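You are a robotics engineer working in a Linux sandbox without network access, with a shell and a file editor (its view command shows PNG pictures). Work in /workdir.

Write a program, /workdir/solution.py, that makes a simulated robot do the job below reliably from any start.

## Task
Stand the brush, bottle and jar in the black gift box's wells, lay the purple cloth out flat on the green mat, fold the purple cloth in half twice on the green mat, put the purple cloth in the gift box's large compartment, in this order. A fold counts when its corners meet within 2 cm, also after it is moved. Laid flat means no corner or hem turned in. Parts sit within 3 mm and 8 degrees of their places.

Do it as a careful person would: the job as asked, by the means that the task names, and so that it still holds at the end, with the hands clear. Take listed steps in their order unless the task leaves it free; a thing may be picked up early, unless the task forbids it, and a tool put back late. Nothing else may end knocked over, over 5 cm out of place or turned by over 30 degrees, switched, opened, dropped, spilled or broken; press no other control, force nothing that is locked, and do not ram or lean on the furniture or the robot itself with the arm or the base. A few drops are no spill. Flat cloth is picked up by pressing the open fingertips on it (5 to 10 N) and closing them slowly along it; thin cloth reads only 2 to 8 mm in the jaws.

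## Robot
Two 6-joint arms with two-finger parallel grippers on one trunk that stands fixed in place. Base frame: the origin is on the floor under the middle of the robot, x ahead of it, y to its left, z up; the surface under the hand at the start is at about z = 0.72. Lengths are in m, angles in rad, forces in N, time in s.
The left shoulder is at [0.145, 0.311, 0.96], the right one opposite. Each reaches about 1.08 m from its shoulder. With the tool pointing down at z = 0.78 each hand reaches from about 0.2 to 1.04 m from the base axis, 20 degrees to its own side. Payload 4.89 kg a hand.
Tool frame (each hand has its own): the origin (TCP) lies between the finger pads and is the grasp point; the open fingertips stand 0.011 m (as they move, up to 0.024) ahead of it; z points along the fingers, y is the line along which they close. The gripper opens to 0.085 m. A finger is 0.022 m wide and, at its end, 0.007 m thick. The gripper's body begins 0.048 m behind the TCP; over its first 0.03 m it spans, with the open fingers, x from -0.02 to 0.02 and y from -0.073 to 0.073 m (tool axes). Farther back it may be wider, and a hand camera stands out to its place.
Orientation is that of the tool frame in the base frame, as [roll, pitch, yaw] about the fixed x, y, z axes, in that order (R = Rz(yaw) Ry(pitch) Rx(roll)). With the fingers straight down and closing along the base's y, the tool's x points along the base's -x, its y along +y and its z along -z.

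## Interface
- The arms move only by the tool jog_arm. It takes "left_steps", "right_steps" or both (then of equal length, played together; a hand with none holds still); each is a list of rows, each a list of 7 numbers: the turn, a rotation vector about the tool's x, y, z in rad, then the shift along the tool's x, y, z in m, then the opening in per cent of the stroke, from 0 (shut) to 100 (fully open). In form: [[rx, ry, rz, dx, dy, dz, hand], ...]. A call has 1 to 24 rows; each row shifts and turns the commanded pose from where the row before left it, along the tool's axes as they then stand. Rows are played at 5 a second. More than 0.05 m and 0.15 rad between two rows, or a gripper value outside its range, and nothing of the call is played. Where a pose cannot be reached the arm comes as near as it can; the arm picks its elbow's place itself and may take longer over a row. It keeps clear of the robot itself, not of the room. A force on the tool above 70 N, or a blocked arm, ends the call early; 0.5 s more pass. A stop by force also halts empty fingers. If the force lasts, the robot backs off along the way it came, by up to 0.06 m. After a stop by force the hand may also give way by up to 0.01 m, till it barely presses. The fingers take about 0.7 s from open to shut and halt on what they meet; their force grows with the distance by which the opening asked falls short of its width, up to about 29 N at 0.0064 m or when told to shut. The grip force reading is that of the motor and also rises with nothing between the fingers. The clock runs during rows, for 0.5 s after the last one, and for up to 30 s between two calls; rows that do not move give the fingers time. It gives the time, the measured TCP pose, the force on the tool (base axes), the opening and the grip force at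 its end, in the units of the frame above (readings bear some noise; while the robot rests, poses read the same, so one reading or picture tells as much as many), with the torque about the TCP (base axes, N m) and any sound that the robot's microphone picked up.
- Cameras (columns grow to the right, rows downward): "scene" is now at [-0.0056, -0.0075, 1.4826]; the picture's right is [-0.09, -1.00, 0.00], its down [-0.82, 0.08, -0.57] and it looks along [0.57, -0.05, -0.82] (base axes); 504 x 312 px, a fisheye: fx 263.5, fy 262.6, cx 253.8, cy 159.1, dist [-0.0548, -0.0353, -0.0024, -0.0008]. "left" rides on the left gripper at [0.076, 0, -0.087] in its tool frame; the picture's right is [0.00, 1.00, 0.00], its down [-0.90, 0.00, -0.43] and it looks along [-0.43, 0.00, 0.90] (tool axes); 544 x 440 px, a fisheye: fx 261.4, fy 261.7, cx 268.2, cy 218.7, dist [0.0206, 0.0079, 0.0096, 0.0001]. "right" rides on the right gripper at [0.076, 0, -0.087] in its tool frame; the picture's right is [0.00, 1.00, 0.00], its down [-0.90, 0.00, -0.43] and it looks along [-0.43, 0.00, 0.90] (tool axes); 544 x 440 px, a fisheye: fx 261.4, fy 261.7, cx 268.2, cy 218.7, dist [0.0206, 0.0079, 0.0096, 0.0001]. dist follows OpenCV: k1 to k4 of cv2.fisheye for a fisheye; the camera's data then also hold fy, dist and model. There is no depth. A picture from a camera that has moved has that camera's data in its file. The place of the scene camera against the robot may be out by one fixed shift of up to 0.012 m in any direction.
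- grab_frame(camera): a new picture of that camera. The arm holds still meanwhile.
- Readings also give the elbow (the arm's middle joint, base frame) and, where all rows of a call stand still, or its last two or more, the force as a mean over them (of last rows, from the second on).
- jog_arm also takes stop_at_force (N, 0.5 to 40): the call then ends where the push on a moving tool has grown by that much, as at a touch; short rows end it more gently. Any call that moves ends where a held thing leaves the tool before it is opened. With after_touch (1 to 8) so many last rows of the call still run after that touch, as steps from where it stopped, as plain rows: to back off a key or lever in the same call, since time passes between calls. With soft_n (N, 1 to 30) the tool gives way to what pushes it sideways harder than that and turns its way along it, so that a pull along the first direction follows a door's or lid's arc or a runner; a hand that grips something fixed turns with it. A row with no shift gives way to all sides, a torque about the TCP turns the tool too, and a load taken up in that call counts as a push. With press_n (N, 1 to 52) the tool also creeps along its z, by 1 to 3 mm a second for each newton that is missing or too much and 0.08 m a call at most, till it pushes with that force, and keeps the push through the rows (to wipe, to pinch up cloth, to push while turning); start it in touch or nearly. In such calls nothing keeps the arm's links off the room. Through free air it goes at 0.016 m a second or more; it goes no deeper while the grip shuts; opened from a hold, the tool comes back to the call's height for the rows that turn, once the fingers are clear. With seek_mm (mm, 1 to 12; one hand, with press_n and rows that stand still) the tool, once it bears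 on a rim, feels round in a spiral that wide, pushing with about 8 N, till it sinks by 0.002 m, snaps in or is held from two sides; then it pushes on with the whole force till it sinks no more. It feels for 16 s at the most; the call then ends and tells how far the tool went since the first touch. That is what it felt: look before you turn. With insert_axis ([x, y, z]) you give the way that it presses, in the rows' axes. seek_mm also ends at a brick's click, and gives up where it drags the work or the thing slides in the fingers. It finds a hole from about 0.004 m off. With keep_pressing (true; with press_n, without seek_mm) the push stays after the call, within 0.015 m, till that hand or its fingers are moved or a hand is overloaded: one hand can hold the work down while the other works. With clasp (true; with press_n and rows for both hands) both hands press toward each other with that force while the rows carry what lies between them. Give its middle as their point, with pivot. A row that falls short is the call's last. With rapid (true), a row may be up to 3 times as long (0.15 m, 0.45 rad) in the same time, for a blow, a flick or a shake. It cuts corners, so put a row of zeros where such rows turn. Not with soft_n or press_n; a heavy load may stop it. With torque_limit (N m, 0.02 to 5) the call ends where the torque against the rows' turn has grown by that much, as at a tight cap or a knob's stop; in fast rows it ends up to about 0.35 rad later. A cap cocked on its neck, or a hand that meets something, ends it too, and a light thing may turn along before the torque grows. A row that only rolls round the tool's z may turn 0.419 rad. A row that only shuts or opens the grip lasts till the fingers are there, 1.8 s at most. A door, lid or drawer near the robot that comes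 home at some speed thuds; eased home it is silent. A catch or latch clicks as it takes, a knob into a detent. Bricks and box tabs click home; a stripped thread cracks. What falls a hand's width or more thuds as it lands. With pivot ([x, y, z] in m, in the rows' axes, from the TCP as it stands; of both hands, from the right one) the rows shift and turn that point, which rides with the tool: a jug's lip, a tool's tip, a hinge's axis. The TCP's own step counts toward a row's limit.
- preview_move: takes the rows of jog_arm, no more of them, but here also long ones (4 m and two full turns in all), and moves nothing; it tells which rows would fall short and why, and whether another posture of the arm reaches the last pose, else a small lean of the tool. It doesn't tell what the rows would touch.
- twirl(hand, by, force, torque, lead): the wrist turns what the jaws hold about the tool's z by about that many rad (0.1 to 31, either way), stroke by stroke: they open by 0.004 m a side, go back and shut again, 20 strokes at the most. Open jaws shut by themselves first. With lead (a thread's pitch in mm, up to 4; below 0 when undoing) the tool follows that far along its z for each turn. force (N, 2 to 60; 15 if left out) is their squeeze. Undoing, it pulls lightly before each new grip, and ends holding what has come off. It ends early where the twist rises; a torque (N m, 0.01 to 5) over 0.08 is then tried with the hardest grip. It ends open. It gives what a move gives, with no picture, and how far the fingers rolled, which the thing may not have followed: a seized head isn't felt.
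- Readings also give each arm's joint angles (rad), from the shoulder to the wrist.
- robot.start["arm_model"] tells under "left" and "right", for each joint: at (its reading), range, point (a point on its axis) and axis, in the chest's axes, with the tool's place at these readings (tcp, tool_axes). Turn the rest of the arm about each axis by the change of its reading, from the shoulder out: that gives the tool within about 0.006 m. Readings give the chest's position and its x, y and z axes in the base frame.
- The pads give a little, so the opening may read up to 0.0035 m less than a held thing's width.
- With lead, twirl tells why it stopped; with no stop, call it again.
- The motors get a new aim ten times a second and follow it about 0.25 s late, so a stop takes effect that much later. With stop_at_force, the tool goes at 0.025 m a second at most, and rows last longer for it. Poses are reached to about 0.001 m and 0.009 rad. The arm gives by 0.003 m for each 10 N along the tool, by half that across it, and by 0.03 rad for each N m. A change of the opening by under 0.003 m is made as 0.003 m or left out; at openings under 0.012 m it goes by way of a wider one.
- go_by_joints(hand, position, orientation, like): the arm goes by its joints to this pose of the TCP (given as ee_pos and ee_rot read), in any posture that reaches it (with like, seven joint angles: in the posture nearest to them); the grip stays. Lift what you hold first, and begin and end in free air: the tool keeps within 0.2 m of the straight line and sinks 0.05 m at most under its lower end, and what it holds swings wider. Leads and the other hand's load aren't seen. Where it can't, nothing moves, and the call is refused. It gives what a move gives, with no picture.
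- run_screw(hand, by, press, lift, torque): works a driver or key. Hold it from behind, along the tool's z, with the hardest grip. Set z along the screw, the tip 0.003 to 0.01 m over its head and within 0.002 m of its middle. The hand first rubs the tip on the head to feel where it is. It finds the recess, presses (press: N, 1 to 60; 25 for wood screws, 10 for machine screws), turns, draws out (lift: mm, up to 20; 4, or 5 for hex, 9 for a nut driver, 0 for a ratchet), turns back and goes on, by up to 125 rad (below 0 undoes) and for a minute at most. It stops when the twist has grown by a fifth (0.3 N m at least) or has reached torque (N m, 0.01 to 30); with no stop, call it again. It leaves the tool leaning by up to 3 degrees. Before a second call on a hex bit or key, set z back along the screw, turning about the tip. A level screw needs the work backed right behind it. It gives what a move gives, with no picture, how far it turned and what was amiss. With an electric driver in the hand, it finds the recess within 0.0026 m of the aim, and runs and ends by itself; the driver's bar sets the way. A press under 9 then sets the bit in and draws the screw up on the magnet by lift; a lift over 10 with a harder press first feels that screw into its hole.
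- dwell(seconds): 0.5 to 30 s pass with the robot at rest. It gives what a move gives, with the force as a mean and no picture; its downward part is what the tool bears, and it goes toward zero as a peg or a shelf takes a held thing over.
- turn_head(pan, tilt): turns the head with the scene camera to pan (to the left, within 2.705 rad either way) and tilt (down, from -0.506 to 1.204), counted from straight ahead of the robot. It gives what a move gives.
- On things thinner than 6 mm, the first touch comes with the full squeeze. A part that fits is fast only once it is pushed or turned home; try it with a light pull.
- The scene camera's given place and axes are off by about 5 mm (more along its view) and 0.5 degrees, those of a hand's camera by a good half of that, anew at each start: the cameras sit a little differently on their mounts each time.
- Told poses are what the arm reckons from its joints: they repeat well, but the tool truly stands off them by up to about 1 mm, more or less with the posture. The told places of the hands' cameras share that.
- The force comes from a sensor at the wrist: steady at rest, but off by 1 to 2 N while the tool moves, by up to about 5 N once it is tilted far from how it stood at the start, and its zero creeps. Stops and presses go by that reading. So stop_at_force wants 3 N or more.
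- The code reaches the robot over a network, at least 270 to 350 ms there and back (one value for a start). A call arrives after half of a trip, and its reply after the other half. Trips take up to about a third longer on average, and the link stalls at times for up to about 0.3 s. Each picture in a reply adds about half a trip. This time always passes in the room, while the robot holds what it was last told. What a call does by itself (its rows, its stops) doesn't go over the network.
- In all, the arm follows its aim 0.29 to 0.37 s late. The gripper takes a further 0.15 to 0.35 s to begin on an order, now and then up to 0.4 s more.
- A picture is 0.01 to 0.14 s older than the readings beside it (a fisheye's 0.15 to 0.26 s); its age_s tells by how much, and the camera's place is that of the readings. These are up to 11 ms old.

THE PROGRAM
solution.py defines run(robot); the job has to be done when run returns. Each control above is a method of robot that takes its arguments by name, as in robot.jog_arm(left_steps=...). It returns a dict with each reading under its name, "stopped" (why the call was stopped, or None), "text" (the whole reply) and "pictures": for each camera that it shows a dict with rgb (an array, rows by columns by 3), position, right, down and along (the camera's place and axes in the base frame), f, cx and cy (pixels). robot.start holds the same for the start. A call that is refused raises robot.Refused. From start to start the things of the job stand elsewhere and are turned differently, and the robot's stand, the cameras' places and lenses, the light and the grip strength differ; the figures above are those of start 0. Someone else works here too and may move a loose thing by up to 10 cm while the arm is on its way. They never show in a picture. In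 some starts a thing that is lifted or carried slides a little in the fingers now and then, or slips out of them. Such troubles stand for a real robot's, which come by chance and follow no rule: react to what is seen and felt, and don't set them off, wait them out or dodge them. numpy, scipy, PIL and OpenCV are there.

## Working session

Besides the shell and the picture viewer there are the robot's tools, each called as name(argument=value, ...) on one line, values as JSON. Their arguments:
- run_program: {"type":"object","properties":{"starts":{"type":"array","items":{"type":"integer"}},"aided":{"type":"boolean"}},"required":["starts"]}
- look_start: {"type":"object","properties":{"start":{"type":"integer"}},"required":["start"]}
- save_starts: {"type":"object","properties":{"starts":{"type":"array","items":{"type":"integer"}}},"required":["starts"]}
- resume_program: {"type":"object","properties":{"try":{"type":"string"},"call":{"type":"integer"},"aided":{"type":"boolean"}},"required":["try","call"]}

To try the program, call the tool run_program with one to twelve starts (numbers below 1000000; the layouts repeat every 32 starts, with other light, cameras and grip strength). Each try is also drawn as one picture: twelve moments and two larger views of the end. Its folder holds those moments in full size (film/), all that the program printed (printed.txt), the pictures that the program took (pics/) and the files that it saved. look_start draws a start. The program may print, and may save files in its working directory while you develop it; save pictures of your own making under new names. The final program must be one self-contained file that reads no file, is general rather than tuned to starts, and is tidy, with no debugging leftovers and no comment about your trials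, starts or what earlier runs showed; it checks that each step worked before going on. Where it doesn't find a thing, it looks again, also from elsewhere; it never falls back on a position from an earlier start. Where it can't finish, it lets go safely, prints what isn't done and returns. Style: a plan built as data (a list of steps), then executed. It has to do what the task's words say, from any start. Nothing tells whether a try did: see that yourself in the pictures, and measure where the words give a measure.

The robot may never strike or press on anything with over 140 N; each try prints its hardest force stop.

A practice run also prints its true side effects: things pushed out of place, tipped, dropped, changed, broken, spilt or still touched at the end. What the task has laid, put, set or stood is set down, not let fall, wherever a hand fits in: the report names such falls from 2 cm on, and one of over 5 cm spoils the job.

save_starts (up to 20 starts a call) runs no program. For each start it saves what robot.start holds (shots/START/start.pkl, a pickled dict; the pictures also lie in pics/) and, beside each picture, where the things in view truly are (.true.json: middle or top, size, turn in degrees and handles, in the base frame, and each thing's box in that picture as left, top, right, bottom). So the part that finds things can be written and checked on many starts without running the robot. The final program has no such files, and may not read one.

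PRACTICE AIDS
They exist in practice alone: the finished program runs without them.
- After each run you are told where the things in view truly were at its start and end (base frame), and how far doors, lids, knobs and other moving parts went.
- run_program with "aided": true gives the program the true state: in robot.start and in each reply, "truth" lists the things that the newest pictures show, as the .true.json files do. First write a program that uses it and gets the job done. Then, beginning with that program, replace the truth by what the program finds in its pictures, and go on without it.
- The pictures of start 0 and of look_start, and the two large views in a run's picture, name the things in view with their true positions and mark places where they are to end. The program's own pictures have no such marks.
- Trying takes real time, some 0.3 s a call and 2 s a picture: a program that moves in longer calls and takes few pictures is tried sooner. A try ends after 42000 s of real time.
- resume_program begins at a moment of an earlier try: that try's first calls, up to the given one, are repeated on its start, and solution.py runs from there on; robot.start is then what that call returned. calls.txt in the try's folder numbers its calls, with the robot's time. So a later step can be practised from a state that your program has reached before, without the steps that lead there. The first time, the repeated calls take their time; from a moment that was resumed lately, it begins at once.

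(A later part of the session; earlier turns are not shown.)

run_program(starts=[32,37,38,40,41,43,44,46,47,49,83,53], aided=true)

```text
start 32: the program ran to its end; ended at 877 s after 348 calls; force stops 0; side effects: none; picture: runs/022_start32/film.png
truly, at the start (base frame, m): black gift box middle [0.73, 0.13, 0.743], turned 90.0 degrees; velvet brush middle [0.896, -0.034, 0.742], turned 61.0 degrees; cleaner bottle middle [0.88, 0.171, 0.766], turned -15.0 degrees; stylus gel jar middle [0.912, 0.237, 0.74], turned 135.0 degrees; purple cloth middle [0.537, -0.596, 0.741], its own corners [[0.641, -0.587, 0.721], [0.548, -0.605, 0.721], [0.419, -0.675, 0.73], [0.581, -0.542, 0.73]], 18% lying open; green mat top [0.76, -0.26, 0.72], turned 90.0 degrees; gift box's large compartment top [0.73, 0.085, 0.732], turned 90.0 degrees; care set board middle [0.785, 0.13, 0.724], turned 90.0 degrees; orange t-shirt middle [0.459, 0.352, 0.752], its own corners (two of the hem, then the upper outer ends) [[0.455, 0.431, 0.721], [0.463, 0.359, 0.721], [0.361, 0.303, 0.721], [0.536, 0.407, 0.721]], the middle of its top edge [0.437, 0.268, 0.725], 20% lying open
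truly, at the end (base frame, m): black gift box middle [0.731, 0.128, 0.743], turned 90.0 degrees; purple cloth middle [0.73, -0.218, 0.722], its own corners [[0.875, -0.368, 0.723], [0.589, -0.357, 0.726], [0.58, -0.074, 0.721], [0.86, -0.088, 0.721]], 97% lying open; green mat top [0.76, -0.26, 0.72], turned 90.0 degrees; gift box's large compartment top [0.731, 0.083, 0.732], turned 90.0 degrees; care set board middle [0.785, 0.13, 0.724], turned 90.0 degrees

start 37: the program ran to its end; ended at 1185 s after 465 calls; force stops 0; side effects: none; picture: runs/022_start37/film.png
truly, at the start (base frame, m): black gift box middle [0.716, 0.2, 0.743], turned -4.0 degrees; velvet brush middle [0.897, 0.027, 0.743], turned 179.0 degrees; cleaner bottle middle [0.891, -0.09, 0.758], turned -97.0 degrees; stylus gel jar middle [0.808, 0.011, 0.74], turned -163.0 degrees; purple cloth middle [0.555, -0.628, 0.739], its own corners [[0.661, -0.62, 0.725], [0.546, -0.628, 0.721], [0.469, -0.739, 0.721], [0.613, -0.571, 0.721]], 23% lying open; green mat top [0.76, -0.31, 0.72], turned 90.0 degrees; gift box's large compartment top [0.671, 0.202, 0.732], turned -4.0 degrees; care set board middle [0.78, 0.104, 0.724], turned 89.0 degrees; orange t-shirt middle [0.459, 0.302, 0.752], its own corners (two of the hem, then the upper outer ends) [[0.455, 0.381, 0.721], [0.463, 0.309, 0.721], [0.361, 0.253, 0.721], [0.536, 0.357, 0.721]], the middle of its top edge [0.437, 0.218, 0.725], 20% lying open
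truly, at the end (base frame, m): black gift box middle [0.716, 0.2, 0.743], turned -4.0 degrees; velvet brush middle [0.813, 0.228, 0.751], turned -4.0 degrees; cleaner bottle middle [0.786, 0.135, 0.774], turned -76.0 degrees; purple cloth middle [0.74, -0.265, 0.722], its own corners [[0.889, -0.409, 0.722], [0.881, -0.117, 0.724], [0.591, -0.13, 0.722], [0.597, -0.412, 0.722]], 98% lying open; green mat top [0.76, -0.31, 0.72], turned 90.0 degrees; gift box's large compartment top [0.671, 0.203, 0.732], turned -4.0 degrees; care set board middle [0.78, 0.104, 0.724], turned 89.0 degrees

start 38: the program ran to its end; ended at 1193 s after 476 calls; force stops 0; side effects: none; picture: runs/022_start38/film.png
truly, at the start (base frame, m): black gift box middle [0.563, -0.51, 0.743], turned 175.0 degrees; velvet brush middle [0.354, -0.377, 0.743], turned -169.0 degrees; cleaner bottle middle [0.32, -0.554, 0.766], turned 84.0 degrees; stylus gel jar middle [0.283, -0.6, 0.74], turned -83.0 degrees; purple cloth middle [0.705, 0.205, 0.742], its own corners [[0.595, 0.204, 0.725], [0.707, 0.201, 0.721], [0.806, 0.305, 0.722], [0.643, 0.17, 0.751]], 20% lying open; green mat top [0.44, -0.09, 0.72], turned -90.0 degrees; gift box's large compartment top [0.608, -0.515, 0.732], turned 175.0 degrees; care set board middle [0.412, -0.515, 0.724], turned -92.0 degrees
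truly, at the end (base frame, m): black gift box middle [0.564, -0.51, 0.743], turned 174.0 degrees; velvet brush middle [0.466, -0.533, 0.751], turned 175.0 degrees; cleaner bottle middle [0.496, -0.443, 0.774], turned 129.0 degrees; stylus gel jar middle [0.451, -0.438, 0.748], turned -32.0 degrees; purple cloth middle [0.575, 0.025, 0.723], its own corners [[0.424, -0.109, 0.724], [0.693, -0.122, 0.723], [0.716, 0.157, 0.721], [0.46, 0.159, 0.721]], 94% lying open; green mat top [0.44, -0.09, 0.72], turned -90.0 degrees; gift box's large compartment top [0.609, -0.514, 0.732], turned 174.0 degrees
truly, parts that move: white carton left bottom flap turns from 90 (shut) to 0 (open) degrees: 0 at the start, 0 to 0 on the way, 0 at the end; white carton back bottom flap turns from 90 (shut) to 0 (open) degrees: 0 at the start, 0 to 0 on the way, 0 at the end; white carton front bottom flap turns from 90 (shut) to 0 (open) degrees: 0 at the start, 0 to 0 on the way, 0 at the end

start 40: the program ran to its end; ended at 1027 s after 386 calls; force stops 0; side effects: none; picture: runs/022_start40/film.png
truly, at the start (base frame, m): black gift box middle [0.733, 0.214, 0.743], turned 86.0 degrees; velvet brush middle [0.896, 0.095, 0.743], turned -147.0 degrees; cleaner bottle middle [0.894, 0.18, 0.766], turned -3.0 degrees; stylus gel jar middle [0.899, 0.253, 0.74], turned -101.0 degrees; purple cloth middle [0.455, -0.531, 0.737], its own corners [[0.56, -0.538, 0.766], [0.45, -0.533, 0.721], [0.385, -0.631, 0.721], [0.499, -0.439, 0.721]], 24% lying open; green mat top [0.76, -0.21, 0.72], turned 90.0 degrees; gift box's large compartment top [0.73, 0.169, 0.732], turned 86.0 degrees; care set board middle [0.788, 0.21, 0.724], turned 86.0 degrees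; orange t-shirt middle [0.459, 0.402, 0.752], its own corners (two of the hem, then the upper outer ends) [[0.455, 0.481, 0.721], [0.463, 0.409, 0.721], [0.361, 0.353, 0.721], [0.536, 0.457, 0.721]], the middle of its top edge [0.437, 0.318, 0.725], 20% lying open
truly, at the end (base frame, m): black gift box middle [0.733, 0.214, 0.743], turned 86.0 degrees; velvet brush middle [0.705, 0.311, 0.751], turned -94.0 degrees; cleaner bottle middle [0.798, 0.283, 0.774], turned -9.0 degrees; stylus gel jar middle [0.801, 0.329, 0.748], turned -19.0 degrees; purple cloth middle [0.738, 0.164, 0.738], its own corners [[0.798, 0.088, 0.737], [0.802, 0.089, 0.735], [0.8, 0.083, 0.733], [0.799, 0.097, 0.733]], 25% lying open; green mat top [0.76, -0.21, 0.72], turned 90.0 degrees; gift box's large compartment top [0.729, 0.169, 0.732], turned 86.0 degrees; paperback book middle [0.528, 0.68, 0.93], turned 90.0 degrees; paperback book middle [0.533, 0.682, 0.906], turned 94.0 degrees; paperback book middle [0.528, 0.677, 0.879], turned 91.0 degrees; paperback book middle [0.528, 0.678, 0.852], turned 91.0 degrees; orange t-shirt middle [0.459, 0.402, 0.752], its own corners (two of the hem, then the upper outer ends) [[0.455, 0.481, 0.721], [0.463, 0.409, 0.721], [0.361, 0.353, 0.721], [0.536, 0.457, 0.721]], the middle of its top edge [0.437, 0.318, 0.725], 20% lying open

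start 41: the program ran to its end; ended at 935 s after 380 calls; force stops 0; side effects: none; picture: runs/022_start41/film.png
truly, at the start (base frame, m): black gift box middle [0.562, -0.319, 0.743], turned 156.0 degrees; velvet brush middle [0.337, -0.239, 0.743], turned -16.0 degrees; cleaner bottle middle [0.335, -0.392, 0.766], turned -95.0 degrees; stylus gel jar middle [0.329, -0.471, 0.74], turned -95.0 degrees; purple cloth middle [0.7, 0.307, 0.743], its own corners [[0.605, 0.272, 0.721], [0.705, 0.296, 0.721], [0.753, 0.392, 0.725], [0.719, 0.233, 0.721]], 18% lying open; green mat top [0.44, 0.01, 0.72], turned -90.0 degrees; gift box's large compartment top [0.604, -0.337, 0.732], turned 156.0 degrees; care set board middle [0.456, -0.357, 0.724], turned -95.0 degrees; orange t-shirt middle [0.741, -0.602, 0.752], its own corners (two of the hem, then the upper outer ends) [[0.745, -0.681, 0.721], [0.737, -0.609, 0.721], [0.839, -0.553, 0.721], [0.664, -0.657, 0.721]], the middle of its top edge [0.763, -0.518, 0.725], 20% lying open
truly, at the end (base frame, m): black gift box middle [0.653, -0.332, 0.743], turned 177.0 degrees; purple cloth middle [0.453, 0.094, 0.722], its own corners [[0.317, -0.045, 0.721], [0.593, -0.054, 0.721], [0.596, 0.237, 0.728], [0.317, 0.226, 0.738]], 97% lying open; green mat top [0.44, 0.01, 0.72], turned -90.0 degrees; gift box's large compartment top [0.698, -0.334, 0.732], turned 177.0 degrees; care set board middle [0.456, -0.357, 0.724], turned -94.0 degrees; white carton left bottom flap middle [0.298, -0.02, 0.428], turned to 0.0 degrees (shut 90.0, open 0.0); white carton front bottom flap middle [0.294, -0.055, 0.422], turned to 0.0 degrees (shut 90.0, open 0.0); white carton back bottom flap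 middle [0.294, -0.205, 0.431], turned to 0.0 degrees (shut 90.0, open 0.0)
truly, parts that move: white carton back bottom flap turns from 90 (shut) to 0 (open) degrees: 0 at the start, 0 to 0 on the way, 0 at the end; white carton front bottom flap turns from 90 (shut) to 0 (open) degrees: 0 at the start, 0 to 0 on the way, 0 at the end; white carton left bottom flap turns from 90 (shut) to 0 (open) degrees: 0 at the start, 0 to 0 on the way, 0 at the end
put the purple cloth in the large compartment: the purple cloth does not lie wholly in the compartment

start 43: the program ran to its end; ended at 898 s after 346 calls; force stops 0; side effects: none; picture: runs/022_start43/film.png
truly, at the start (base frame, m): black gift box middle [0.755, 0.155, 0.743], turned -110.0 degrees; velvet brush middle [0.935, 0.031, 0.743], turned 22.0 degrees; cleaner bottle middle [0.922, 0.14, 0.766], turned 69.0 degrees; stylus gel jar middle [0.95, 0.212, 0.74], turned 85.0 degrees; purple cloth middle [0.585, -0.658, 0.743], its own corners [[0.685, -0.625, 0.721], [0.587, -0.652, 0.721], [0.546, -0.729, 0.734], [0.57, -0.58, 0.721]], 21% lying open; green mat top [0.81, -0.31, 0.72], turned 90.0 degrees; gift box's large compartment top [0.771, 0.197, 0.732], turned -110.0 degrees; orange t-shirt middle [0.509, 0.302, 0.752], its own corners (two of the hem, then the upper outer ends) [[0.505, 0.381, 0.721], [0.513, 0.309, 0.721], [0.411, 0.253, 0.721], [0.586, 0.357, 0.721]], the middle of its top edge [0.487, 0.218, 0.725], 20% lying open; care set board middle [0.822, 0.098, 0.724], turned 85.0 degrees; paperback book middle [0.578, 0.58, 0.93], turned 90.0 degrees; paperback book middle [0.583, 0.582, 0.906], turned 94.0 degrees
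truly, at the end (base frame, m): black gift box middle [0.758, 0.152, 0.743], turned -111.0 degrees; velvet brush middle [0.754, 0.051, 0.751], turned 68.0 degrees; cleaner bottle middle [0.675, 0.105, 0.774], turned 60.0 degrees; stylus gel jar middle [0.658, 0.061, 0.748], turned 137.0 degrees; purple cloth middle [0.785, 0.189, 0.737], its own corners [[0.833, 0.104, 0.748], [0.82, 0.111, 0.744], [0.817, 0.099, 0.733], [0.828, 0.109, 0.749]], 26% lying open; green mat top [0.81, -0.31, 0.72], turned 90.0 degrees; gift box's large compartment top [0.774, 0.193, 0.732], turned -111.0 degrees; paperback book middle [0.578, 0.58, 0.93], turned 90.0 degrees; paperback book middle [0.583, 0.582, 0.906], turned 94.0 degrees; paperback book middle [0.578, 0.577, 0.879], turned 91.0 degrees; paperback book middle [0.578, 0.578, 0.852], turned 91.0 degrees; orange t-shirt middle [0.509, 0.302, 0.752], its own corners (two of the hem, then the upper outer ends) [[0.505, 0.381, 0.721], [0.513, 0.309, 0.721], [0.411, 0.253, 0.721], [0.586, 0.357, 0.721]], the middle of its top edge [0.487, 0.218, 0.725], 20% lying open

start 44: the program ran to its end; ended at 831 s after 339 calls; force stops 0; side effects: none; picture: runs/022_start44/film.png
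truly, at the start (base frame, m): black gift box middle [0.503, -0.361, 0.743], turned -81.0 degrees; velvet brush middle [0.355, -0.332, 0.743], turned -159.0 degrees; cleaner bottle middle [0.339, -0.432, 0.766], turned -81.0 degrees; stylus gel jar middle [0.383, -0.473, 0.74], turned -109.0 degrees; purple cloth middle [0.71, 0.35, 0.739], its own corners [[0.59, 0.335, 0.721], [0.709, 0.337, 0.721], [0.804, 0.45, 0.726], [0.687, 0.289, 0.721]], 26% lying open; green mat top [0.44, 0.01, 0.72], turned -90.0 degrees; gift box's large compartment top [0.496, -0.317, 0.732], turned -81.0 degrees; care set board middle [0.448, -0.369, 0.724], turned -81.0 degrees; orange t-shirt middle [0.741, -0.602, 0.752], its own corners (two of the hem, then the upper outer ends) [[0.745, -0.681, 0.721], [0.737, -0.609, 0.721], [0.839, -0.553, 0.721], [0.664, -0.657, 0.721]], the middle of its top edge [0.763, -0.518, 0.725], 20% lying open
truly, at the end (base frame, m): black gift box middle [0.504, -0.361, 0.743], turned -82.0 degrees; velvet brush middle [0.551, -0.45, 0.751], turned -81.0 degrees; cleaner bottle middle [0.455, -0.443, 0.774], turned -72.0 degrees; stylus gel jar middle [0.462, -0.49, 0.748], turned -157.0 degrees; purple cloth middle [0.504, -0.317, 0.736], its own corners [[0.589, -0.374, 0.739], [0.589, -0.37, 0.737], [0.579, -0.38, 0.733], [0.576, -0.374, 0.74]], 27% lying open; green mat top [0.44, 0.01, 0.72], turned -90.0 degrees; gift box's large compartment top [0.497, -0.317, 0.732], turned -82.0 degrees
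truly, parts that move: white carton back bottom flap turns from 90 (shut) to 0 (open) degrees: 0 at the start, 0 to 0 on the way, 0 at the end; white carton front bottom flap turns from 90 (shut) to 0 (open) degrees: 0 at the start, 0 to 0 on the way, 0 at the end; white carton left bottom flap turns from 90 (shut) to 0 (open) degrees: 0 at the start, 0 to 0 on the way, 0 at the end

start 46: the program ran to its end; ended at 886 s after 345 calls; force stops 0; side effects: none; picture: runs/022_start46/film.png
truly, at the start (base frame, m): black gift box middle [0.574, -0.353, 0.743], turned -175.0 degrees; velvet brush middle [0.323, -0.197, 0.741], turned -50.0 degrees; cleaner bottle middle [0.349, -0.296, 0.766], turned 68.0 degrees; stylus gel jar middle [0.374, -0.445, 0.74], turned 74.0 degrees; purple cloth middle [0.662, 0.319, 0.74], its own corners [[0.547, 0.291, 0.721], [0.669, 0.296, 0.721], [0.74, 0.419, 0.721], [0.655, 0.259, 0.723]], 20% lying open; green mat top [0.44, 0.01, 0.72], turned -90.0 degrees; gift box's large compartment top [0.618, -0.349, 0.732], turned -175.0 degrees; care set board middle [0.446, -0.363, 0.724], turned -87.0 degrees; orange t-shirt middle [0.741, -0.602, 0.752], its own corners (two of the hem, then the upper outer ends) [[0.745, -0.681, 0.721], [0.737, -0.609, 0.721], [0.839, -0.553, 0.721], [0.664, -0.657, 0.721]], the middle of its top edge [0.763, -0.518, 0.725], 20% lying open
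truly, at the end (base frame, m): black gift box middle [0.575, -0.354, 0.743], turned -174.0 degrees; cleaner bottle middle [0.495, -0.301, 0.774], turned 65.0 degrees; stylus gel jar middle [0.449, -0.305, 0.748], turned 104.0 degrees; purple cloth middle [0.45, -0.014, 0.723], its own corners [[0.589, 0.135, 0.726], [0.57, -0.125, 0.721], [0.319, -0.148, 0.721], [0.314, 0.112, 0.725]], 92% lying open; green mat top [0.44, 0.01, 0.72], turned -90.0 degrees; gift box's large compartment top [0.62, -0.349, 0.732], turned -174.0 degrees; care set board middle [0.446, -0.363, 0.724], turned -87.0 degrees; white carton back bottom flap middle [0.294, -0.205, 0.431], turned to 0.0 degrees (shut 90.0, open 0.0); white carton front bottom flap middle [0.294, -0.055, 0.422], turned to 0.0 degrees (shut 90.0, open 0.0); white carton left bottom flap middle [0.298, -0.02, 0.428], turned to 0.0 degrees (shut 90.0, open 0.0)
truly, parts that move: white carton back bottom flap turns from 90 (shut) to 0 (open) degrees: 0 at the start, 0 to 0 on the way, 0 at the end; white carton front bottom flap turns from 90 (shut) to 0 (open) degrees: 0 at the start, 0 to 0 on the way, 0 at the end; white carton left bottom flap turns from 90 (shut) to 0 (open) degrees: 0 at the start, 0 to 0 on the way, 0 at the end

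start 47: the program ran to its end; ended at 911 s after 365 calls; force stops 0; side effects: none; picture: runs/022_start47/film.png
truly, at the start (base frame, m): black gift box middle [0.729, 0.055, 0.743], turned 88.0 degrees; velvet brush middle [0.909, -0.053, 0.741], turned 169.0 degrees; cleaner bottle middle [0.89, 0.141, 0.766], turned 42.0 degrees; stylus gel jar middle [0.876, 0.231, 0.74], turned -98.0 degrees; purple cloth middle [0.513, -0.585, 0.741], its own corners [[0.608, -0.535, 0.721], [0.518, -0.57, 0.721], [0.458, -0.697, 0.721], [0.519, -0.522, 0.721]], 21% lying open; green mat top [0.81, -0.26, 0.72], turned 90.0 degrees; gift box's large compartment top [0.727, 0.011, 0.732], turned 88.0 degrees; paperback book middle [0.578, 0.63, 0.93], turned 90.0 degrees; paperback book middle [0.583, 0.632, 0.906], turned 94.0 degrees; paperback book middle [0.578, 0.627, 0.879], turned 91.0 degrees; paperback book middle [0.578, 0.628, 0.852], turned 91.0 degrees; orange t-shirt middle [0.509, 0.352, 0.752], its own corners (two of the hem, then the upper outer ends) [[0.505, 0.431, 0.721], [0.513, 0.359, 0.721], [0.411, 0.303, 0.721], [0.586, 0.407, 0.721]], the middle of its top edge [0.487, 0.268, 0.725], 20% lying open
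truly, at the end (base frame, m): black gift box middle [0.729, 0.056, 0.743], turned 87.0 degrees; velvet brush middle [0.699, 0.153, 0.751], turned 87.0 degrees; cleaner bottle middle [0.793, 0.127, 0.774], turned 42.0 degrees; stylus gel jar middle [0.794, 0.173, 0.748], turned 179.0 degrees; purple cloth middle [0.79, -0.245, 0.725], its own corners [[0.648, -0.274, 0.729], [0.907, -0.343, 0.723], [0.905, -0.345, 0.721], [0.64, -0.273, 0.723]], 47% lying open; green mat top [0.81, -0.26, 0.72], turned 90.0 degrees; gift box's large compartment top [0.727, 0.012, 0.732], turned 87.0 degrees; paperback book middle [0.578, 0.63, 0.93], turned 90.0 degrees; paperback book middle [0.583, 0.632, 0.906], turned 94.0 degrees; paperback book middle [0.578, 0.627, 0.879], turned 91.0 degrees; paperback book middle [0.578, 0.628, 0.852], turned 91.0 degrees; orange t-shirt middle [0.509, 0.352, 0.752], its own corners (two of the hem, then the upper outer ends) [[0.505, 0.431, 0.721], [0.513, 0.359, 0.721], [0.411, 0.303, 0.721], [0.586, 0.407, 0.721]], the middle of its top edge [0.487, 0.268, 0.725], 20% lying open
fold the purple cloth in half again: the fingers did not catch the line of the fold
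fold the purple cloth in half again: the fingers did not catch the line of the fold
fold the purple cloth in half again: the fingers did not catch the line of the fold
fold the purple cloth in half again: the fingers did not catch the line of the fold

start 49: the program ran to its end; ended at 895 s after 355 calls; force stops 0; side effects: none; picture: runs/022_start49/film.png
truly, at the start (base frame, m): black gift box middle [0.712, 0.087, 0.743], turned 97.0 degrees; velvet brush middle [0.908, 0.014, 0.743], turned -146.0 degrees; cleaner bottle middle [0.864, 0.098, 0.766], turned -128.0 degrees; stylus gel jar middle [0.865, 0.203, 0.74], turned -24.0 degrees; purple cloth middle [0.481, -0.613, 0.738], its own corners [[0.6, -0.593, 0.721], [0.478, -0.585, 0.721], [0.41, -0.723, 0.741], [0.5, -0.533, 0.721]], 27% lying open; green mat top [0.76, -0.26, 0.72], turned 90.0 degrees; gift box's large compartment top [0.717, 0.043, 0.732], turned 97.0 degrees; paperback book middle [0.528, 0.63, 0.93], turned 90.0 degrees; paperback book middle [0.533, 0.632, 0.906], turned 94.0 degrees; paperback book middle [0.528, 0.627, 0.879], turned 91.0 degrees; paperback book middle [0.528, 0.628, 0.852], turned 91.0 degrees; orange t-shirt middle [0.459, 0.352, 0.752], its own corners (two of the hem, then the upper outer ends) [[0.455, 0.431, 0.721], [0.463, 0.359, 0.721], [0.361, 0.303, 0.721], [0.536, 0.407, 0.721]], the middle of its top edge [0.437, 0.268, 0.725], 20% lying open
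truly, at the end (base frame, m): black gift box middle [0.712, 0.093, 0.743], turned 95.0 degrees; velvet brush middle [0.67, 0.185, 0.751], turned -85.0 degrees; cleaner bottle middle [0.765, 0.171, 0.774], turned -123.0 degrees; stylus gel jar middle [0.761, 0.218, 0.748], turned -110.0 degrees; purple cloth middle [0.8, -0.214, 0.722], its own corners [[0.668, -0.077, 0.721], [0.639, -0.343, 0.725], [0.932, -0.372, 0.727], [0.943, -0.091, 0.721]], 98% lying open; green mat top [0.76, -0.26, 0.72], turned 90.0 degrees; gift box's large compartment top [0.716, 0.048, 0.732], turned 95.0 degrees; care set board middle [0.767, 0.094, 0.724], turned 97.0 degrees

start 83: the program ran to its end; ended at 1148 s after 467 calls; force stops 0; side effects: none; picture: runs/022_start83/film.png
truly, at the start (base frame, m): black gift box middle [0.73, -0.039, 0.743], turned 92.0 degrees; velvet brush middle [0.917, -0.118, 0.743], turned -169.0 degrees; cleaner bottle middle [0.937, 0.0, 0.766], turned 154.0 degrees; stylus gel jar middle [0.9, 0.094, 0.74], turned -51.0 degrees; purple cloth middle [0.58, -0.675, 0.74], its own corners [[0.721, -0.648, 0.727], [0.583, -0.673, 0.721], [0.52, -0.789, 0.721], [0.568, -0.591, 0.721]], 29% lying open; green mat top [0.81, -0.36, 0.72], turned 90.0 degrees; gift box's large compartment top [0.731, -0.084, 0.732], turned 92.0 degrees; orange t-shirt middle [0.509, 0.252, 0.752], its own corners (two of the hem, then the upper outer ends) [[0.505, 0.331, 0.721], [0.513, 0.259, 0.721], [0.411, 0.203, 0.721], [0.586, 0.307, 0.721]], the middle of its top edge [0.487, 0.168, 0.725], 20% lying open; care set board middle [0.801, 0.002, 0.724], turned 99.0 degrees
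truly, at the end (base frame, m): black gift box middle [0.732, -0.031, 0.743], turned 90.0 degrees; velvet brush middle [0.697, 0.063, 0.751], turned -90.0 degrees; cleaner bottle middle [0.791, 0.043, 0.774], turned 160.0 degrees; stylus gel jar middle [0.791, 0.09, 0.748], turned -176.0 degrees; purple cloth middle [0.769, -0.066, 0.748], its own corners [[0.803, -0.143, 0.757], [0.828, -0.132, 0.751], [0.775, -0.172, 0.74], [0.851, -0.015, 0.766]], 27% lying open; green mat top [0.81, -0.36, 0.72], turned 90.0 degrees; gift box's large compartment top [0.732, -0.076, 0.732], turned 90.0 degrees; care set board middle [0.801, 0.002, 0.724], turned 99.0 degrees; paperback book middle [0.578, 0.53, 0.93], turned 90.0 degrees; paperback book middle [0.583, 0.532, 0.906], turned 94.0 degrees; paperback book middle [0.578, 0.527, 0.879], turned 91.0 degrees; paperback book middle [0.578, 0.528, 0.852], turned 91.0 degrees
fold the purple cloth in half: an arm was held up on its way
fold the purple cloth in half again: the fingers did not catch the line of the fold
put the purple cloth in the large compartment: the purple cloth does not lie wholly in the compartment

start 53: the program ran to its end; ended at 1134 s after 462 calls; force stops 0; side effects: none; picture: runs/022_start53/film.png
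truly, at the start (base frame, m): black gift box middle [0.48, -0.365, 0.743], turned -84.0 degrees; velvet brush middle [0.29, -0.248, 0.743], turned -155.0 degrees; cleaner bottle middle [0.34, -0.412, 0.766], turned 31.0 degrees; stylus gel jar middle [0.326, -0.35, 0.74], turned -129.0 degrees; purple cloth middle [0.67, 0.315, 0.74], its own corners [[0.574, 0.264, 0.721], [0.659, 0.326, 0.721], [0.751, 0.434, 0.725], [0.684, 0.228, 0.721]], 23% lying open; green mat top [0.44, 0.01, 0.72], turned -90.0 degrees; gift box's large compartment top [0.476, -0.321, 0.732], turned -84.0 degrees; care set board middle [0.426, -0.371, 0.724], turned -84.0 degrees; orange t-shirt middle [0.74, -0.602, 0.752], its own corners (two of the hem, then the upper outer ends) [[0.745, -0.681, 0.721], [0.737, -0.609, 0.721], [0.839, -0.553, 0.721], [0.664, -0.657, 0.721]], the middle of its top edge [0.763, -0.519, 0.725], 20% lying open
truly, at the end (base frame, m): black gift box middle [0.48, -0.366, 0.743], turned -84.0 degrees; velvet brush middle [0.523, -0.458, 0.751], turned -84.0 degrees; cleaner bottle middle [0.427, -0.446, 0.774], turned 34.0 degrees; stylus gel jar middle [0.433, -0.491, 0.748], turned 140.0 degrees; purple cloth middle [0.442, 0.049, 0.722], its own corners [[0.583, -0.099, 0.721], [0.306, -0.081, 0.721], [0.309, 0.192, 0.722], [0.585, 0.193, 0.721]], 98% lying open; green mat top [0.44, 0.01, 0.72], turned -90.0 degrees; care set board middle [0.426, -0.371, 0.724], turned -84.0 degrees; white carton left bottom flap middle [0.298, -0.02, 0.428], turned to 0.0 degrees (shut 90.0, open 0.0); white carton front bottom flap middle [0.294, -0.055, 0.422], turned to 0.0 degrees (shut 90.0, open 0.0); white carton back bottom flap middle [0.294, -0.205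, 0.431], turned to 0.0 degrees (shut 90.0, open 0.0)
truly, parts that move: white carton back bottom flap turns from 90 (shut) to 0 (open) degrees: 0 at the start, 0 to 0 on the way, 0 at the end; white carton left bottom flap turns from 90 (shut) to 0 (open) degrees: 0 at the start, 0 to 0 on the way, 0 at the end; white carton front bottom flap turns from 90 (shut) to 0 (open) degrees: 0 at the start, 0 to 0 on the way, 0 at the end
```

```bash
cd /workdir; for s in 32 37 38 40 41 43 44 46 47 49 83 53; do echo "== $s $(head -1 runs/022_start$s/log.txt | cut -c50-)"; grep "STEP lay\|STEP fold the purple cloth in half 0\|reaches\|FOLDED\|TROUBLE\|CYCLE\|END\|real [0-9]*\." runs/022_start$s/log.txt | sed 's/STEP lay.*mat/LAY/; s/STEP fold the purple cloth in half/FOLD/; s/.budget.*lenient.: True,//' | cut -c1-125; done
```

```text
== 32 ': 0, 'lenient': True, 'iron': 0, 'tip': 0.6, 'box tip': 0.45, 'fold2': (0.05, 10, 0.026, 0.0078)}
 337.6 LAY 0 real 919
 877.0 END 
 877.0 real 5605.529910802841
== 37 ': 1, 'lenient': True, 'iron': 0, 'tip': 0.35, 'box tip': 0.35, 'fold2': (0.05, 10, 0.026, 0.0078)}
 403.4 LAY 0 real 1094
 594.4 FOLD 0 real 2279
 632.1      reaches [130. 128. 129. 130.]
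 666.0 FOLDED1 [(5, [-1, 4, -2]), (4, [-3, -1, -2])]
 709.2      reaches [130. 132. 127. 129.]
 741.7 FOLDED2 17 [[-5, -2, 1], [12, 1, 1], [-1, -1, 6], [-5, 1, 2]]
 820.7 FOLDED2 16 [[-2, 5, 13], [3, -9, 13], [1, 1, 18], [-3, 3, 15]]
 842.6 CYCLE { 'iron': 1, 'tip': 0.0, 'box tip': 0.0, 'fold2': (0.05, 10, 0.026, 0.0078)}
 842.6 LAY 0 real 4295
1184.5 END 
1184.5 real 6196.699616193771
== 38 ': 0, 'lenient': True, 'iron': 1, 'tip': 0.0, 'box tip': 0.0, 'fold2': (0.05, 10, 0.026, 0.0078)}
 343.4 LAY 0 real 948
 580.8 FOLD 0 real 2433
 617.5      reaches [124. 129. 129. 131.]
 648.1 FOLDED1 [(6, [0, 5, -4]), (33, [33, 0, -1])]
 686.3      reaches [132. 120. 118. 133.]
 716.1 FOLDED2 56 [[-15, 16, 1], [-14, 26, 2], [8, -25, 1], [21, -17, 1]]
 797.2 FOLDED2 60 [[-12, 3, 14], [-12, 32, 15], [14, -21, 15], [11, -14, 13]]
 819.2 CYCLE { 'iron': 1, 'tip': 0.6, 'box tip': 0.45, 'fold2': (0.05, 10, 0.026, 0.0078)}
 819.2 LAY 0 real 4229
1193.0 END 
1193.0 real 6368.489636898041
== 40 ': 1, 'lenient': True, 'iron': 1, 'tip': 0.6, 'box tip': 0.45, 'fold2': (0.05, 10, 0.026, 0.0078)}
 342.0 LAY 0 real 931
 768.0 FOLD 0 real 4406
 809.7      reaches [128. 130. 131. 131.]
 842.0 FOLDED1 [(1, [-1, 0, 1]), (11, [3, -7, 8])]
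 880.5      reaches [132. 134. 132. 134.]
 914.3 FOLDED2 11 [[4, 0, 6], [-4, -1, 3], [-6, 2, 1], [5, 0, 1]]
 995.4 FOLDED2 14 [[2, 1, 17], [-2, 0, 15], [-1, 6, 13], [1, -8, 13]]
1026.7 real 5647.276880025864
== 41 ': 0, 'lenient': True, 'iron': 0, 'tip': 0.35, 'box tip': 0.35, 'fold2': (0.05, 10, 0.026, 0.0078)}
 358.2 LAY 0 real 975
 579.1 FOLD 0 real 3201
 615.6      reaches [131. 128. 132. 131.]
 644.6 FOLDED1 [(10, [5, -8, 2]), (27, [4, -20, 18])]
 677.8      reaches [124. 125. 129. 118.]
 710.9 FOLDED2 36 [[4, -4, 6], [-11, 6, 3], [-11, -1, 4], [18, -1, 23]]
 782.9 FOLDED2 123 [[-8, -36, 33], [26, 81, 13], [-36, -7, 1], [18, -38, 24]]
 793.4 TROUBLE the purple cloth does not lie wholly in the compartment
 793.4 LAY 0 real 4477
 935.3 END 
 935.3 real 5379.107807397842
== 43 ': 1, 'lenient': True, 'iron': 0, 'tip': 0.6, 'box tip': 0.45, 'fold2': (0.05, 10, 0.026, 0.0078)}
 345.0 LAY 0 real 943
 642.2 FOLD 0 real 3259
 678.4      reaches [130. 129. 127. 129.]
 717.8 FOLDED1 [(5, [1, -2, -5]), (22, [13, -14, -10])]
 748.5      reaches [128. 128. 124. 127.]
 786.8 FOLDED2 39 [[-16, -7, 1], [13, 1, 14], [16, 16, 1], [-13, -10, 8]]
 866.5 FOLDED2 22 [[-9, -1, 28], [6, -3, 24], [4, 9, 13], [-2, -4, 29]]
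 897.9 real 4773.888419628143
== 44 ': 0, 'lenient': True, 'iron': 1, 'tip': 0.6, 'box tip': 0.45, 'fold2': (0.05, 10, 0.026, 0.0078)}
 318.8 LAY 0 real 860
 585.9 FOLD 0 real 3107
 617.1      reaches [130. 125. 130. 133.]
 648.9 FOLDED1 [(10, [-1, -9, -3]), (2, [-2, -1, -1])]
 683.3      reaches [132. 133. 131. 123.]
 717.2 FOLDED2 26 [[-10, -2, 6], [-10, -7, 5], [7, 4, 1], [14, 5, 6]]
 800.6 FOLDED2 15 [[-6, 0, 19], [-6, -4, 17], [5, 5, 13], [7, -2, 20]]
 831.0 real 4552.6849138736725
== 46 ': 1, 'lenient': True, 'iron': 1, 'tip': 0.35, 'box tip': 0.35, 'fold2': (0.05, 10, 0.026, 0.0078)}
 326.5 LAY 0 real 862
 682.9 TROUBLE the purple cloth slipped from the fingers
 885.4 END 
 885.4 real 5567.07804441452
== 47 ': 0, 'lenient': True, 'iron': 0, 'tip': 0.0, 'box tip': 0.0, 'fold2': (0.05, 10, 0.026, 0.0078)}
 363.7 LAY 0 real 986
 608.8 FOLD 0 real 3091
 648.8      reaches [129. 131. 131. 133.]
 680.9 FOLDED1 [(10, [2, -4, 9]), (7, [-1, 3, 6])]
 719.5      reaches [111. 118. 129. 114.]
 730.0 TROUBLE the fingers did not catch the line of the fold
 743.1 FOLDED1 [(10, [2, -5, 9]), (3, [2, -1, 2])]
 778.5      reaches [121. 101. 112. 119.]
 787.8 TROUBLE the fingers did not catch the line of the fold
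 801.0 FOLDED1 [(10, [1, -5, 9]), (4, [3, -2, 2])]
 835.9      reaches [123. 101. 111. 119.]
 845.8 TROUBLE the fingers did not catch the line of the fold
 859.1 FOLDED1 [(10, [1, -5, 9]), (3, [2, -2, 2])]
 894.6      reaches [122. 104. 111. 120.]
 904.3 TROUBLE the fingers did not catch the line of the fold
 911.2 real 5031.563898324966
== 49 ': 1, 'lenient': True, 'iron': 0, 'tip': 0.6, 'box tip': 0.45, 'fold2': (0.05, 10, 0.026, 0.0078)}
 374.7 LAY 0 real 1042
 895.0 END 
 895.0 real 4647.69758105278
== 83 ': 0, 'lenient': True, 'iron': 1, 'tip': 0.35, 'box tip': 0.35, 'fold2': (0.05, 10, 0.026, 0.0078)}
 387.9 LAY 0 real 1032
 847.1 FOLD 0 real 3932
 858.5 TROUBLE an arm was held up on its way
 897.2      reaches [118. 129. 128. 130.]
 937.5 FOLDED1 [(10, [4, -9, 1]), (19, [-12, -14, 2])]
 975.6      reaches [137. 120. 127. 135.]
 984.8 TROUBLE the fingers did not catch the line of the fold
 998.0 FOLDED1 [(7, [4, -6, 1]), (22, [-11, -19, 2])]
1033.9      reaches [121. 120. 126. 124.]
1071.4 FOLDED2 78 [[2, 3, 6], [26, 39, 1], [-20, -11, 1], [-8, -31, 3]]
1138.6 FOLDED2 176 [[11, 27, 37], [-14, 17, 31], [39, 56, 20], [-37, -100, 46]]
1147.7 TROUBLE the purple cloth does not lie wholly in the compartment
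1147.7 LAY 0 real 5370
1147.7 END 
1147.7 real 5369.8282108306885
== 53 ': 1, 'lenient': True, 'iron': 1, 'tip': 0.0, 'box tip': 0.0, 'fold2': (0.05, 10, 0.026, 0.0078)}
 358.9 LAY 0 real 997
 576.1 FOLD 0 real 2660
 605.9      reaches [130. 132. 129. 132.]
 635.4 FOLDED1 [(10, [-1, 8, 6]), (9, [-4, 6, 6])]
 668.6      reaches [127. 123. 119. 120.]
 700.2 FOLDED2 29 [[-4, 1, 23], [13, -5, 1], [-3, 4, 1], [-5, 1, 3]]
 776.7 FOLDED2 32 [[7, 10, 39], [6, -9, 13], [-4, -8, 15], [-9, 8, 15]]
 798.7 CYCLE { 'iron': 0, 'tip': 0.6, 'box tip': 0.45, 'fold2': (0.05, 10, 0.026, 0.0078)}
 798.7 LAY 0 real 4242
1021.1 TROUBLE it slipped from the fingers
1133.6 END 
1133.6 real 6431.6707327365875
```

```bash
cd /workdir && cat t/flat.py | head -30; python t/flat.py 022 2>&1 | cut -c1-420
```

```text
import sys,re,glob
run=sys.argv[1]
for d in sorted(glob.glob(f'/workdir/runs/{run}_start*'),key=lambda r:int(r.split('start')[1])):
    L=open(d+'/log.txt').read().splitlines(); out=[]; t0=None
    for i,l in enumerate(L):
        m=re.match(r'\s*([\d.]+) (.*)',l)
        if not m: continue
        t=float(m[1]); r=m[2].strip()
        if t0 is None and ('PARTS DONE' in r or 'STEP lay' in r): t0=t
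        if t0 is None: continue
        k=re.match(r'(heap|kite|hem|rough) v (\d+) open ([\d.]+)',r)
        if k:
            s=f"{k[1][0].upper() if k[1]!='heap' else 'P'}{int(float(k[3])*100)}"
            if k[1]=='rough': s+='(%.0f)'%float(L[i+1].split('flaw')[1])
            out.append(s)
        elif r.startswith('span'): out.append('s'+str(int(float(r.split()[2])*1000)))
        elif r.startswith('iron'): out.append('i'+r.split()[1])
        elif r.startswith('slide'): out.append('slide')
        elif 'TROUBLE' in r: out.append('!'+r.split()[2][:4]+r.split()[-1][:4])
        elif r.startswith('flat v'): out.append(f'FLAT@{t-t0:.0f}')
        elif r.startswith('FOLDED1'): out.append('F1:'+'/'.join(re.findall(r'\((\d+),',r)))
        elif r.startswith('FOLDED2'): out.append('F2:'+r.split()[1])
    print(d.split('start')[1],' '.join(out))
32 P18 K38 s207 P42 K38 s222 H42 s331 P45 K43 s195 P39 K33 s323 H45 s230 H91 s210 R95(18) slide
37 P23 K51 s197 R93(17) slide R98(8) i2 R98(7) i2 R98(7) FLAT@194 F1:5/4 F2:17 F2:16 P27 K25 s173 P21 K46 s214 H90 s218 R96(24) slide R98(8) i2 R97(9) slide R98(10) i2
38 P20 K56 s250 H72 s228 R98(11) i2 R97(11) i2 R97(10) i2 R99(9) FLAT@240 F1:6/33 F2:56 F2:60 P28 P20 K53 s187 H74 s230 H93 s218 H94 s221 H98 s226 H95 s218
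40 P24 K30 s266 H43 s208 R94(20) slide R97(10) i2 P35 K48 s168 H49 s197 R95(16) slide R98(10) i2 R98(6) FLAT@429 F1:1/11 F2:11 F2:14
41 P18 K35 s273 H38 s292 H65 s233 R95(5) slide R97(4) FLAT@223 F1:10/27 F2:36 F2:123 !purpcomp P28 K40 s253 H76 s212
43 P21 K28 s282 H42 s247 H81 s208 R94(14) i2 R96(12) i2 R96(8) i2 R96(7) FLAT@300 F1:5/22 F2:39 F2:22
44 P26 K34 s288 H35 s209 H83 s221 R97(16) slide R97(14) i2 R100(8) i2 R99(7) FLAT@270 F1:10/2 F2:26 F2:15
46 P20 K28 s276 H43 s298 P42 K38 s192 H59 s231 H89 s213 H88 !purpfing K54 s181 P64 K63 s174 H82 s217
47 P21 K25 s248 H36 s225 H88 s222 R97(14) i2 R97(9) i1 R98(6) FLAT@248 F1:10/7 !fingfold F1:10/3 !fingfold F1:10/4 !fingfold F1:10/3 !fingfold
49 P27 K26 s279 H38 s191 H67 s220 H89 s206 R95(24) slide R97(18) i2 R98(16) i2 R97(18) i2 R97(19) H97 s213 R96(17) i2 R98(13) i2 R95(22) i2 R97(20) i2
53 P23 K33 s257 H36 s204 R92(26) i2 R94(13) i2 R97(5) slide R95(5) FLAT@220 F1:10/9 F2:29 F2:32 P26 K28 s222 H36 s348 H49 s186 H68 !slipfing K59 s203 H60 s224
83 P28 K36 s216 H55 s230 R97(10) slide R97(7) slide R98(8) i2 R99(4) slide R98(5) H98 s221 R97(15) slide R98(10) slide R98(10) i2 R98(5) slide R100(5) FLAT@462 !armway FLAT@482 F1:10/19 !fingfold F1:7/22 F2:78 F2:176 !purpcomp
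```

```bash
cd /workdir && cat dev/grid.py; python dev/grid.py 022 150 "heap|kite|hem|rough" 32 46 49 40
```

```text
"""grid.py RUNPREFIX CELL [pattern] : one row per start of the debug pictures"""
import sys,glob,re,os
from PIL import Image, ImageDraw
pre,cell=sys.argv[1],int(sys.argv[2]); pat=sys.argv[3] if len(sys.argv)>3 else ''
only=sys.argv[4].split(',') if len(sys.argv)>4 else None
runs=sorted(glob.glob(f'/workdir/runs/{pre}_*'),key=lambda r:int(re.findall(r'start(\d+)',r)[0]))
if only: runs=[r for r in runs if re.findall(r'start(\d+)',r)[0] in only]
rows=[[(re.findall(r'start(\d+)',r)[0],f) for f in sorted(glob.glob(r+'/d/*.png')) if re.search(pat,os.path.basename(f))] for r in runs]
maxc=2000//cell
if max(map(len,rows))>maxc or max(map(len,rows))*2<=maxc or os.environ.get('FLOW'):
    flat=[x for r in rows for x in r]; rows=[flat[i:i+maxc] for i in range(0,len(flat),maxc)]
W=Image.new('RGB',(cell*max(map(len,rows)),cell*len(rows)))
for i,r in enumerate(rows):
    for j,(s,f) in enumerate(r):
        im=Image.open(f).convert('RGB'); im.thumbnail((cell,cell),Image.LANCZOS) if max(im.size)>=cell else None
        if max(im.size)<cell: k=cell/max(im.size); im=im.resize((int(im.width*k),int(im.height*k)),Image.LANCZOS)
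        ImageDraw.Draw(im).text((2,2),s+':'+os.path.basename(f)[:-4],fill=(255,255,0))
        W.paste(im,(j*cell,i*cell))
W.save('/workdir/v/a.png'); print(W.size)
(1800, 150)
```

View /workdir/v/a.png

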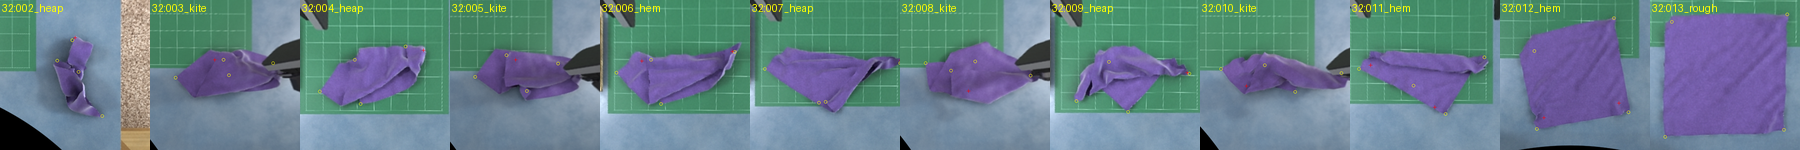

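```bash
cd /workdir && FLOW=1 python dev/grid.py 022 200 "heap|kite|hem|rough" 46,49,40
```

```text
(2000, 800)
```

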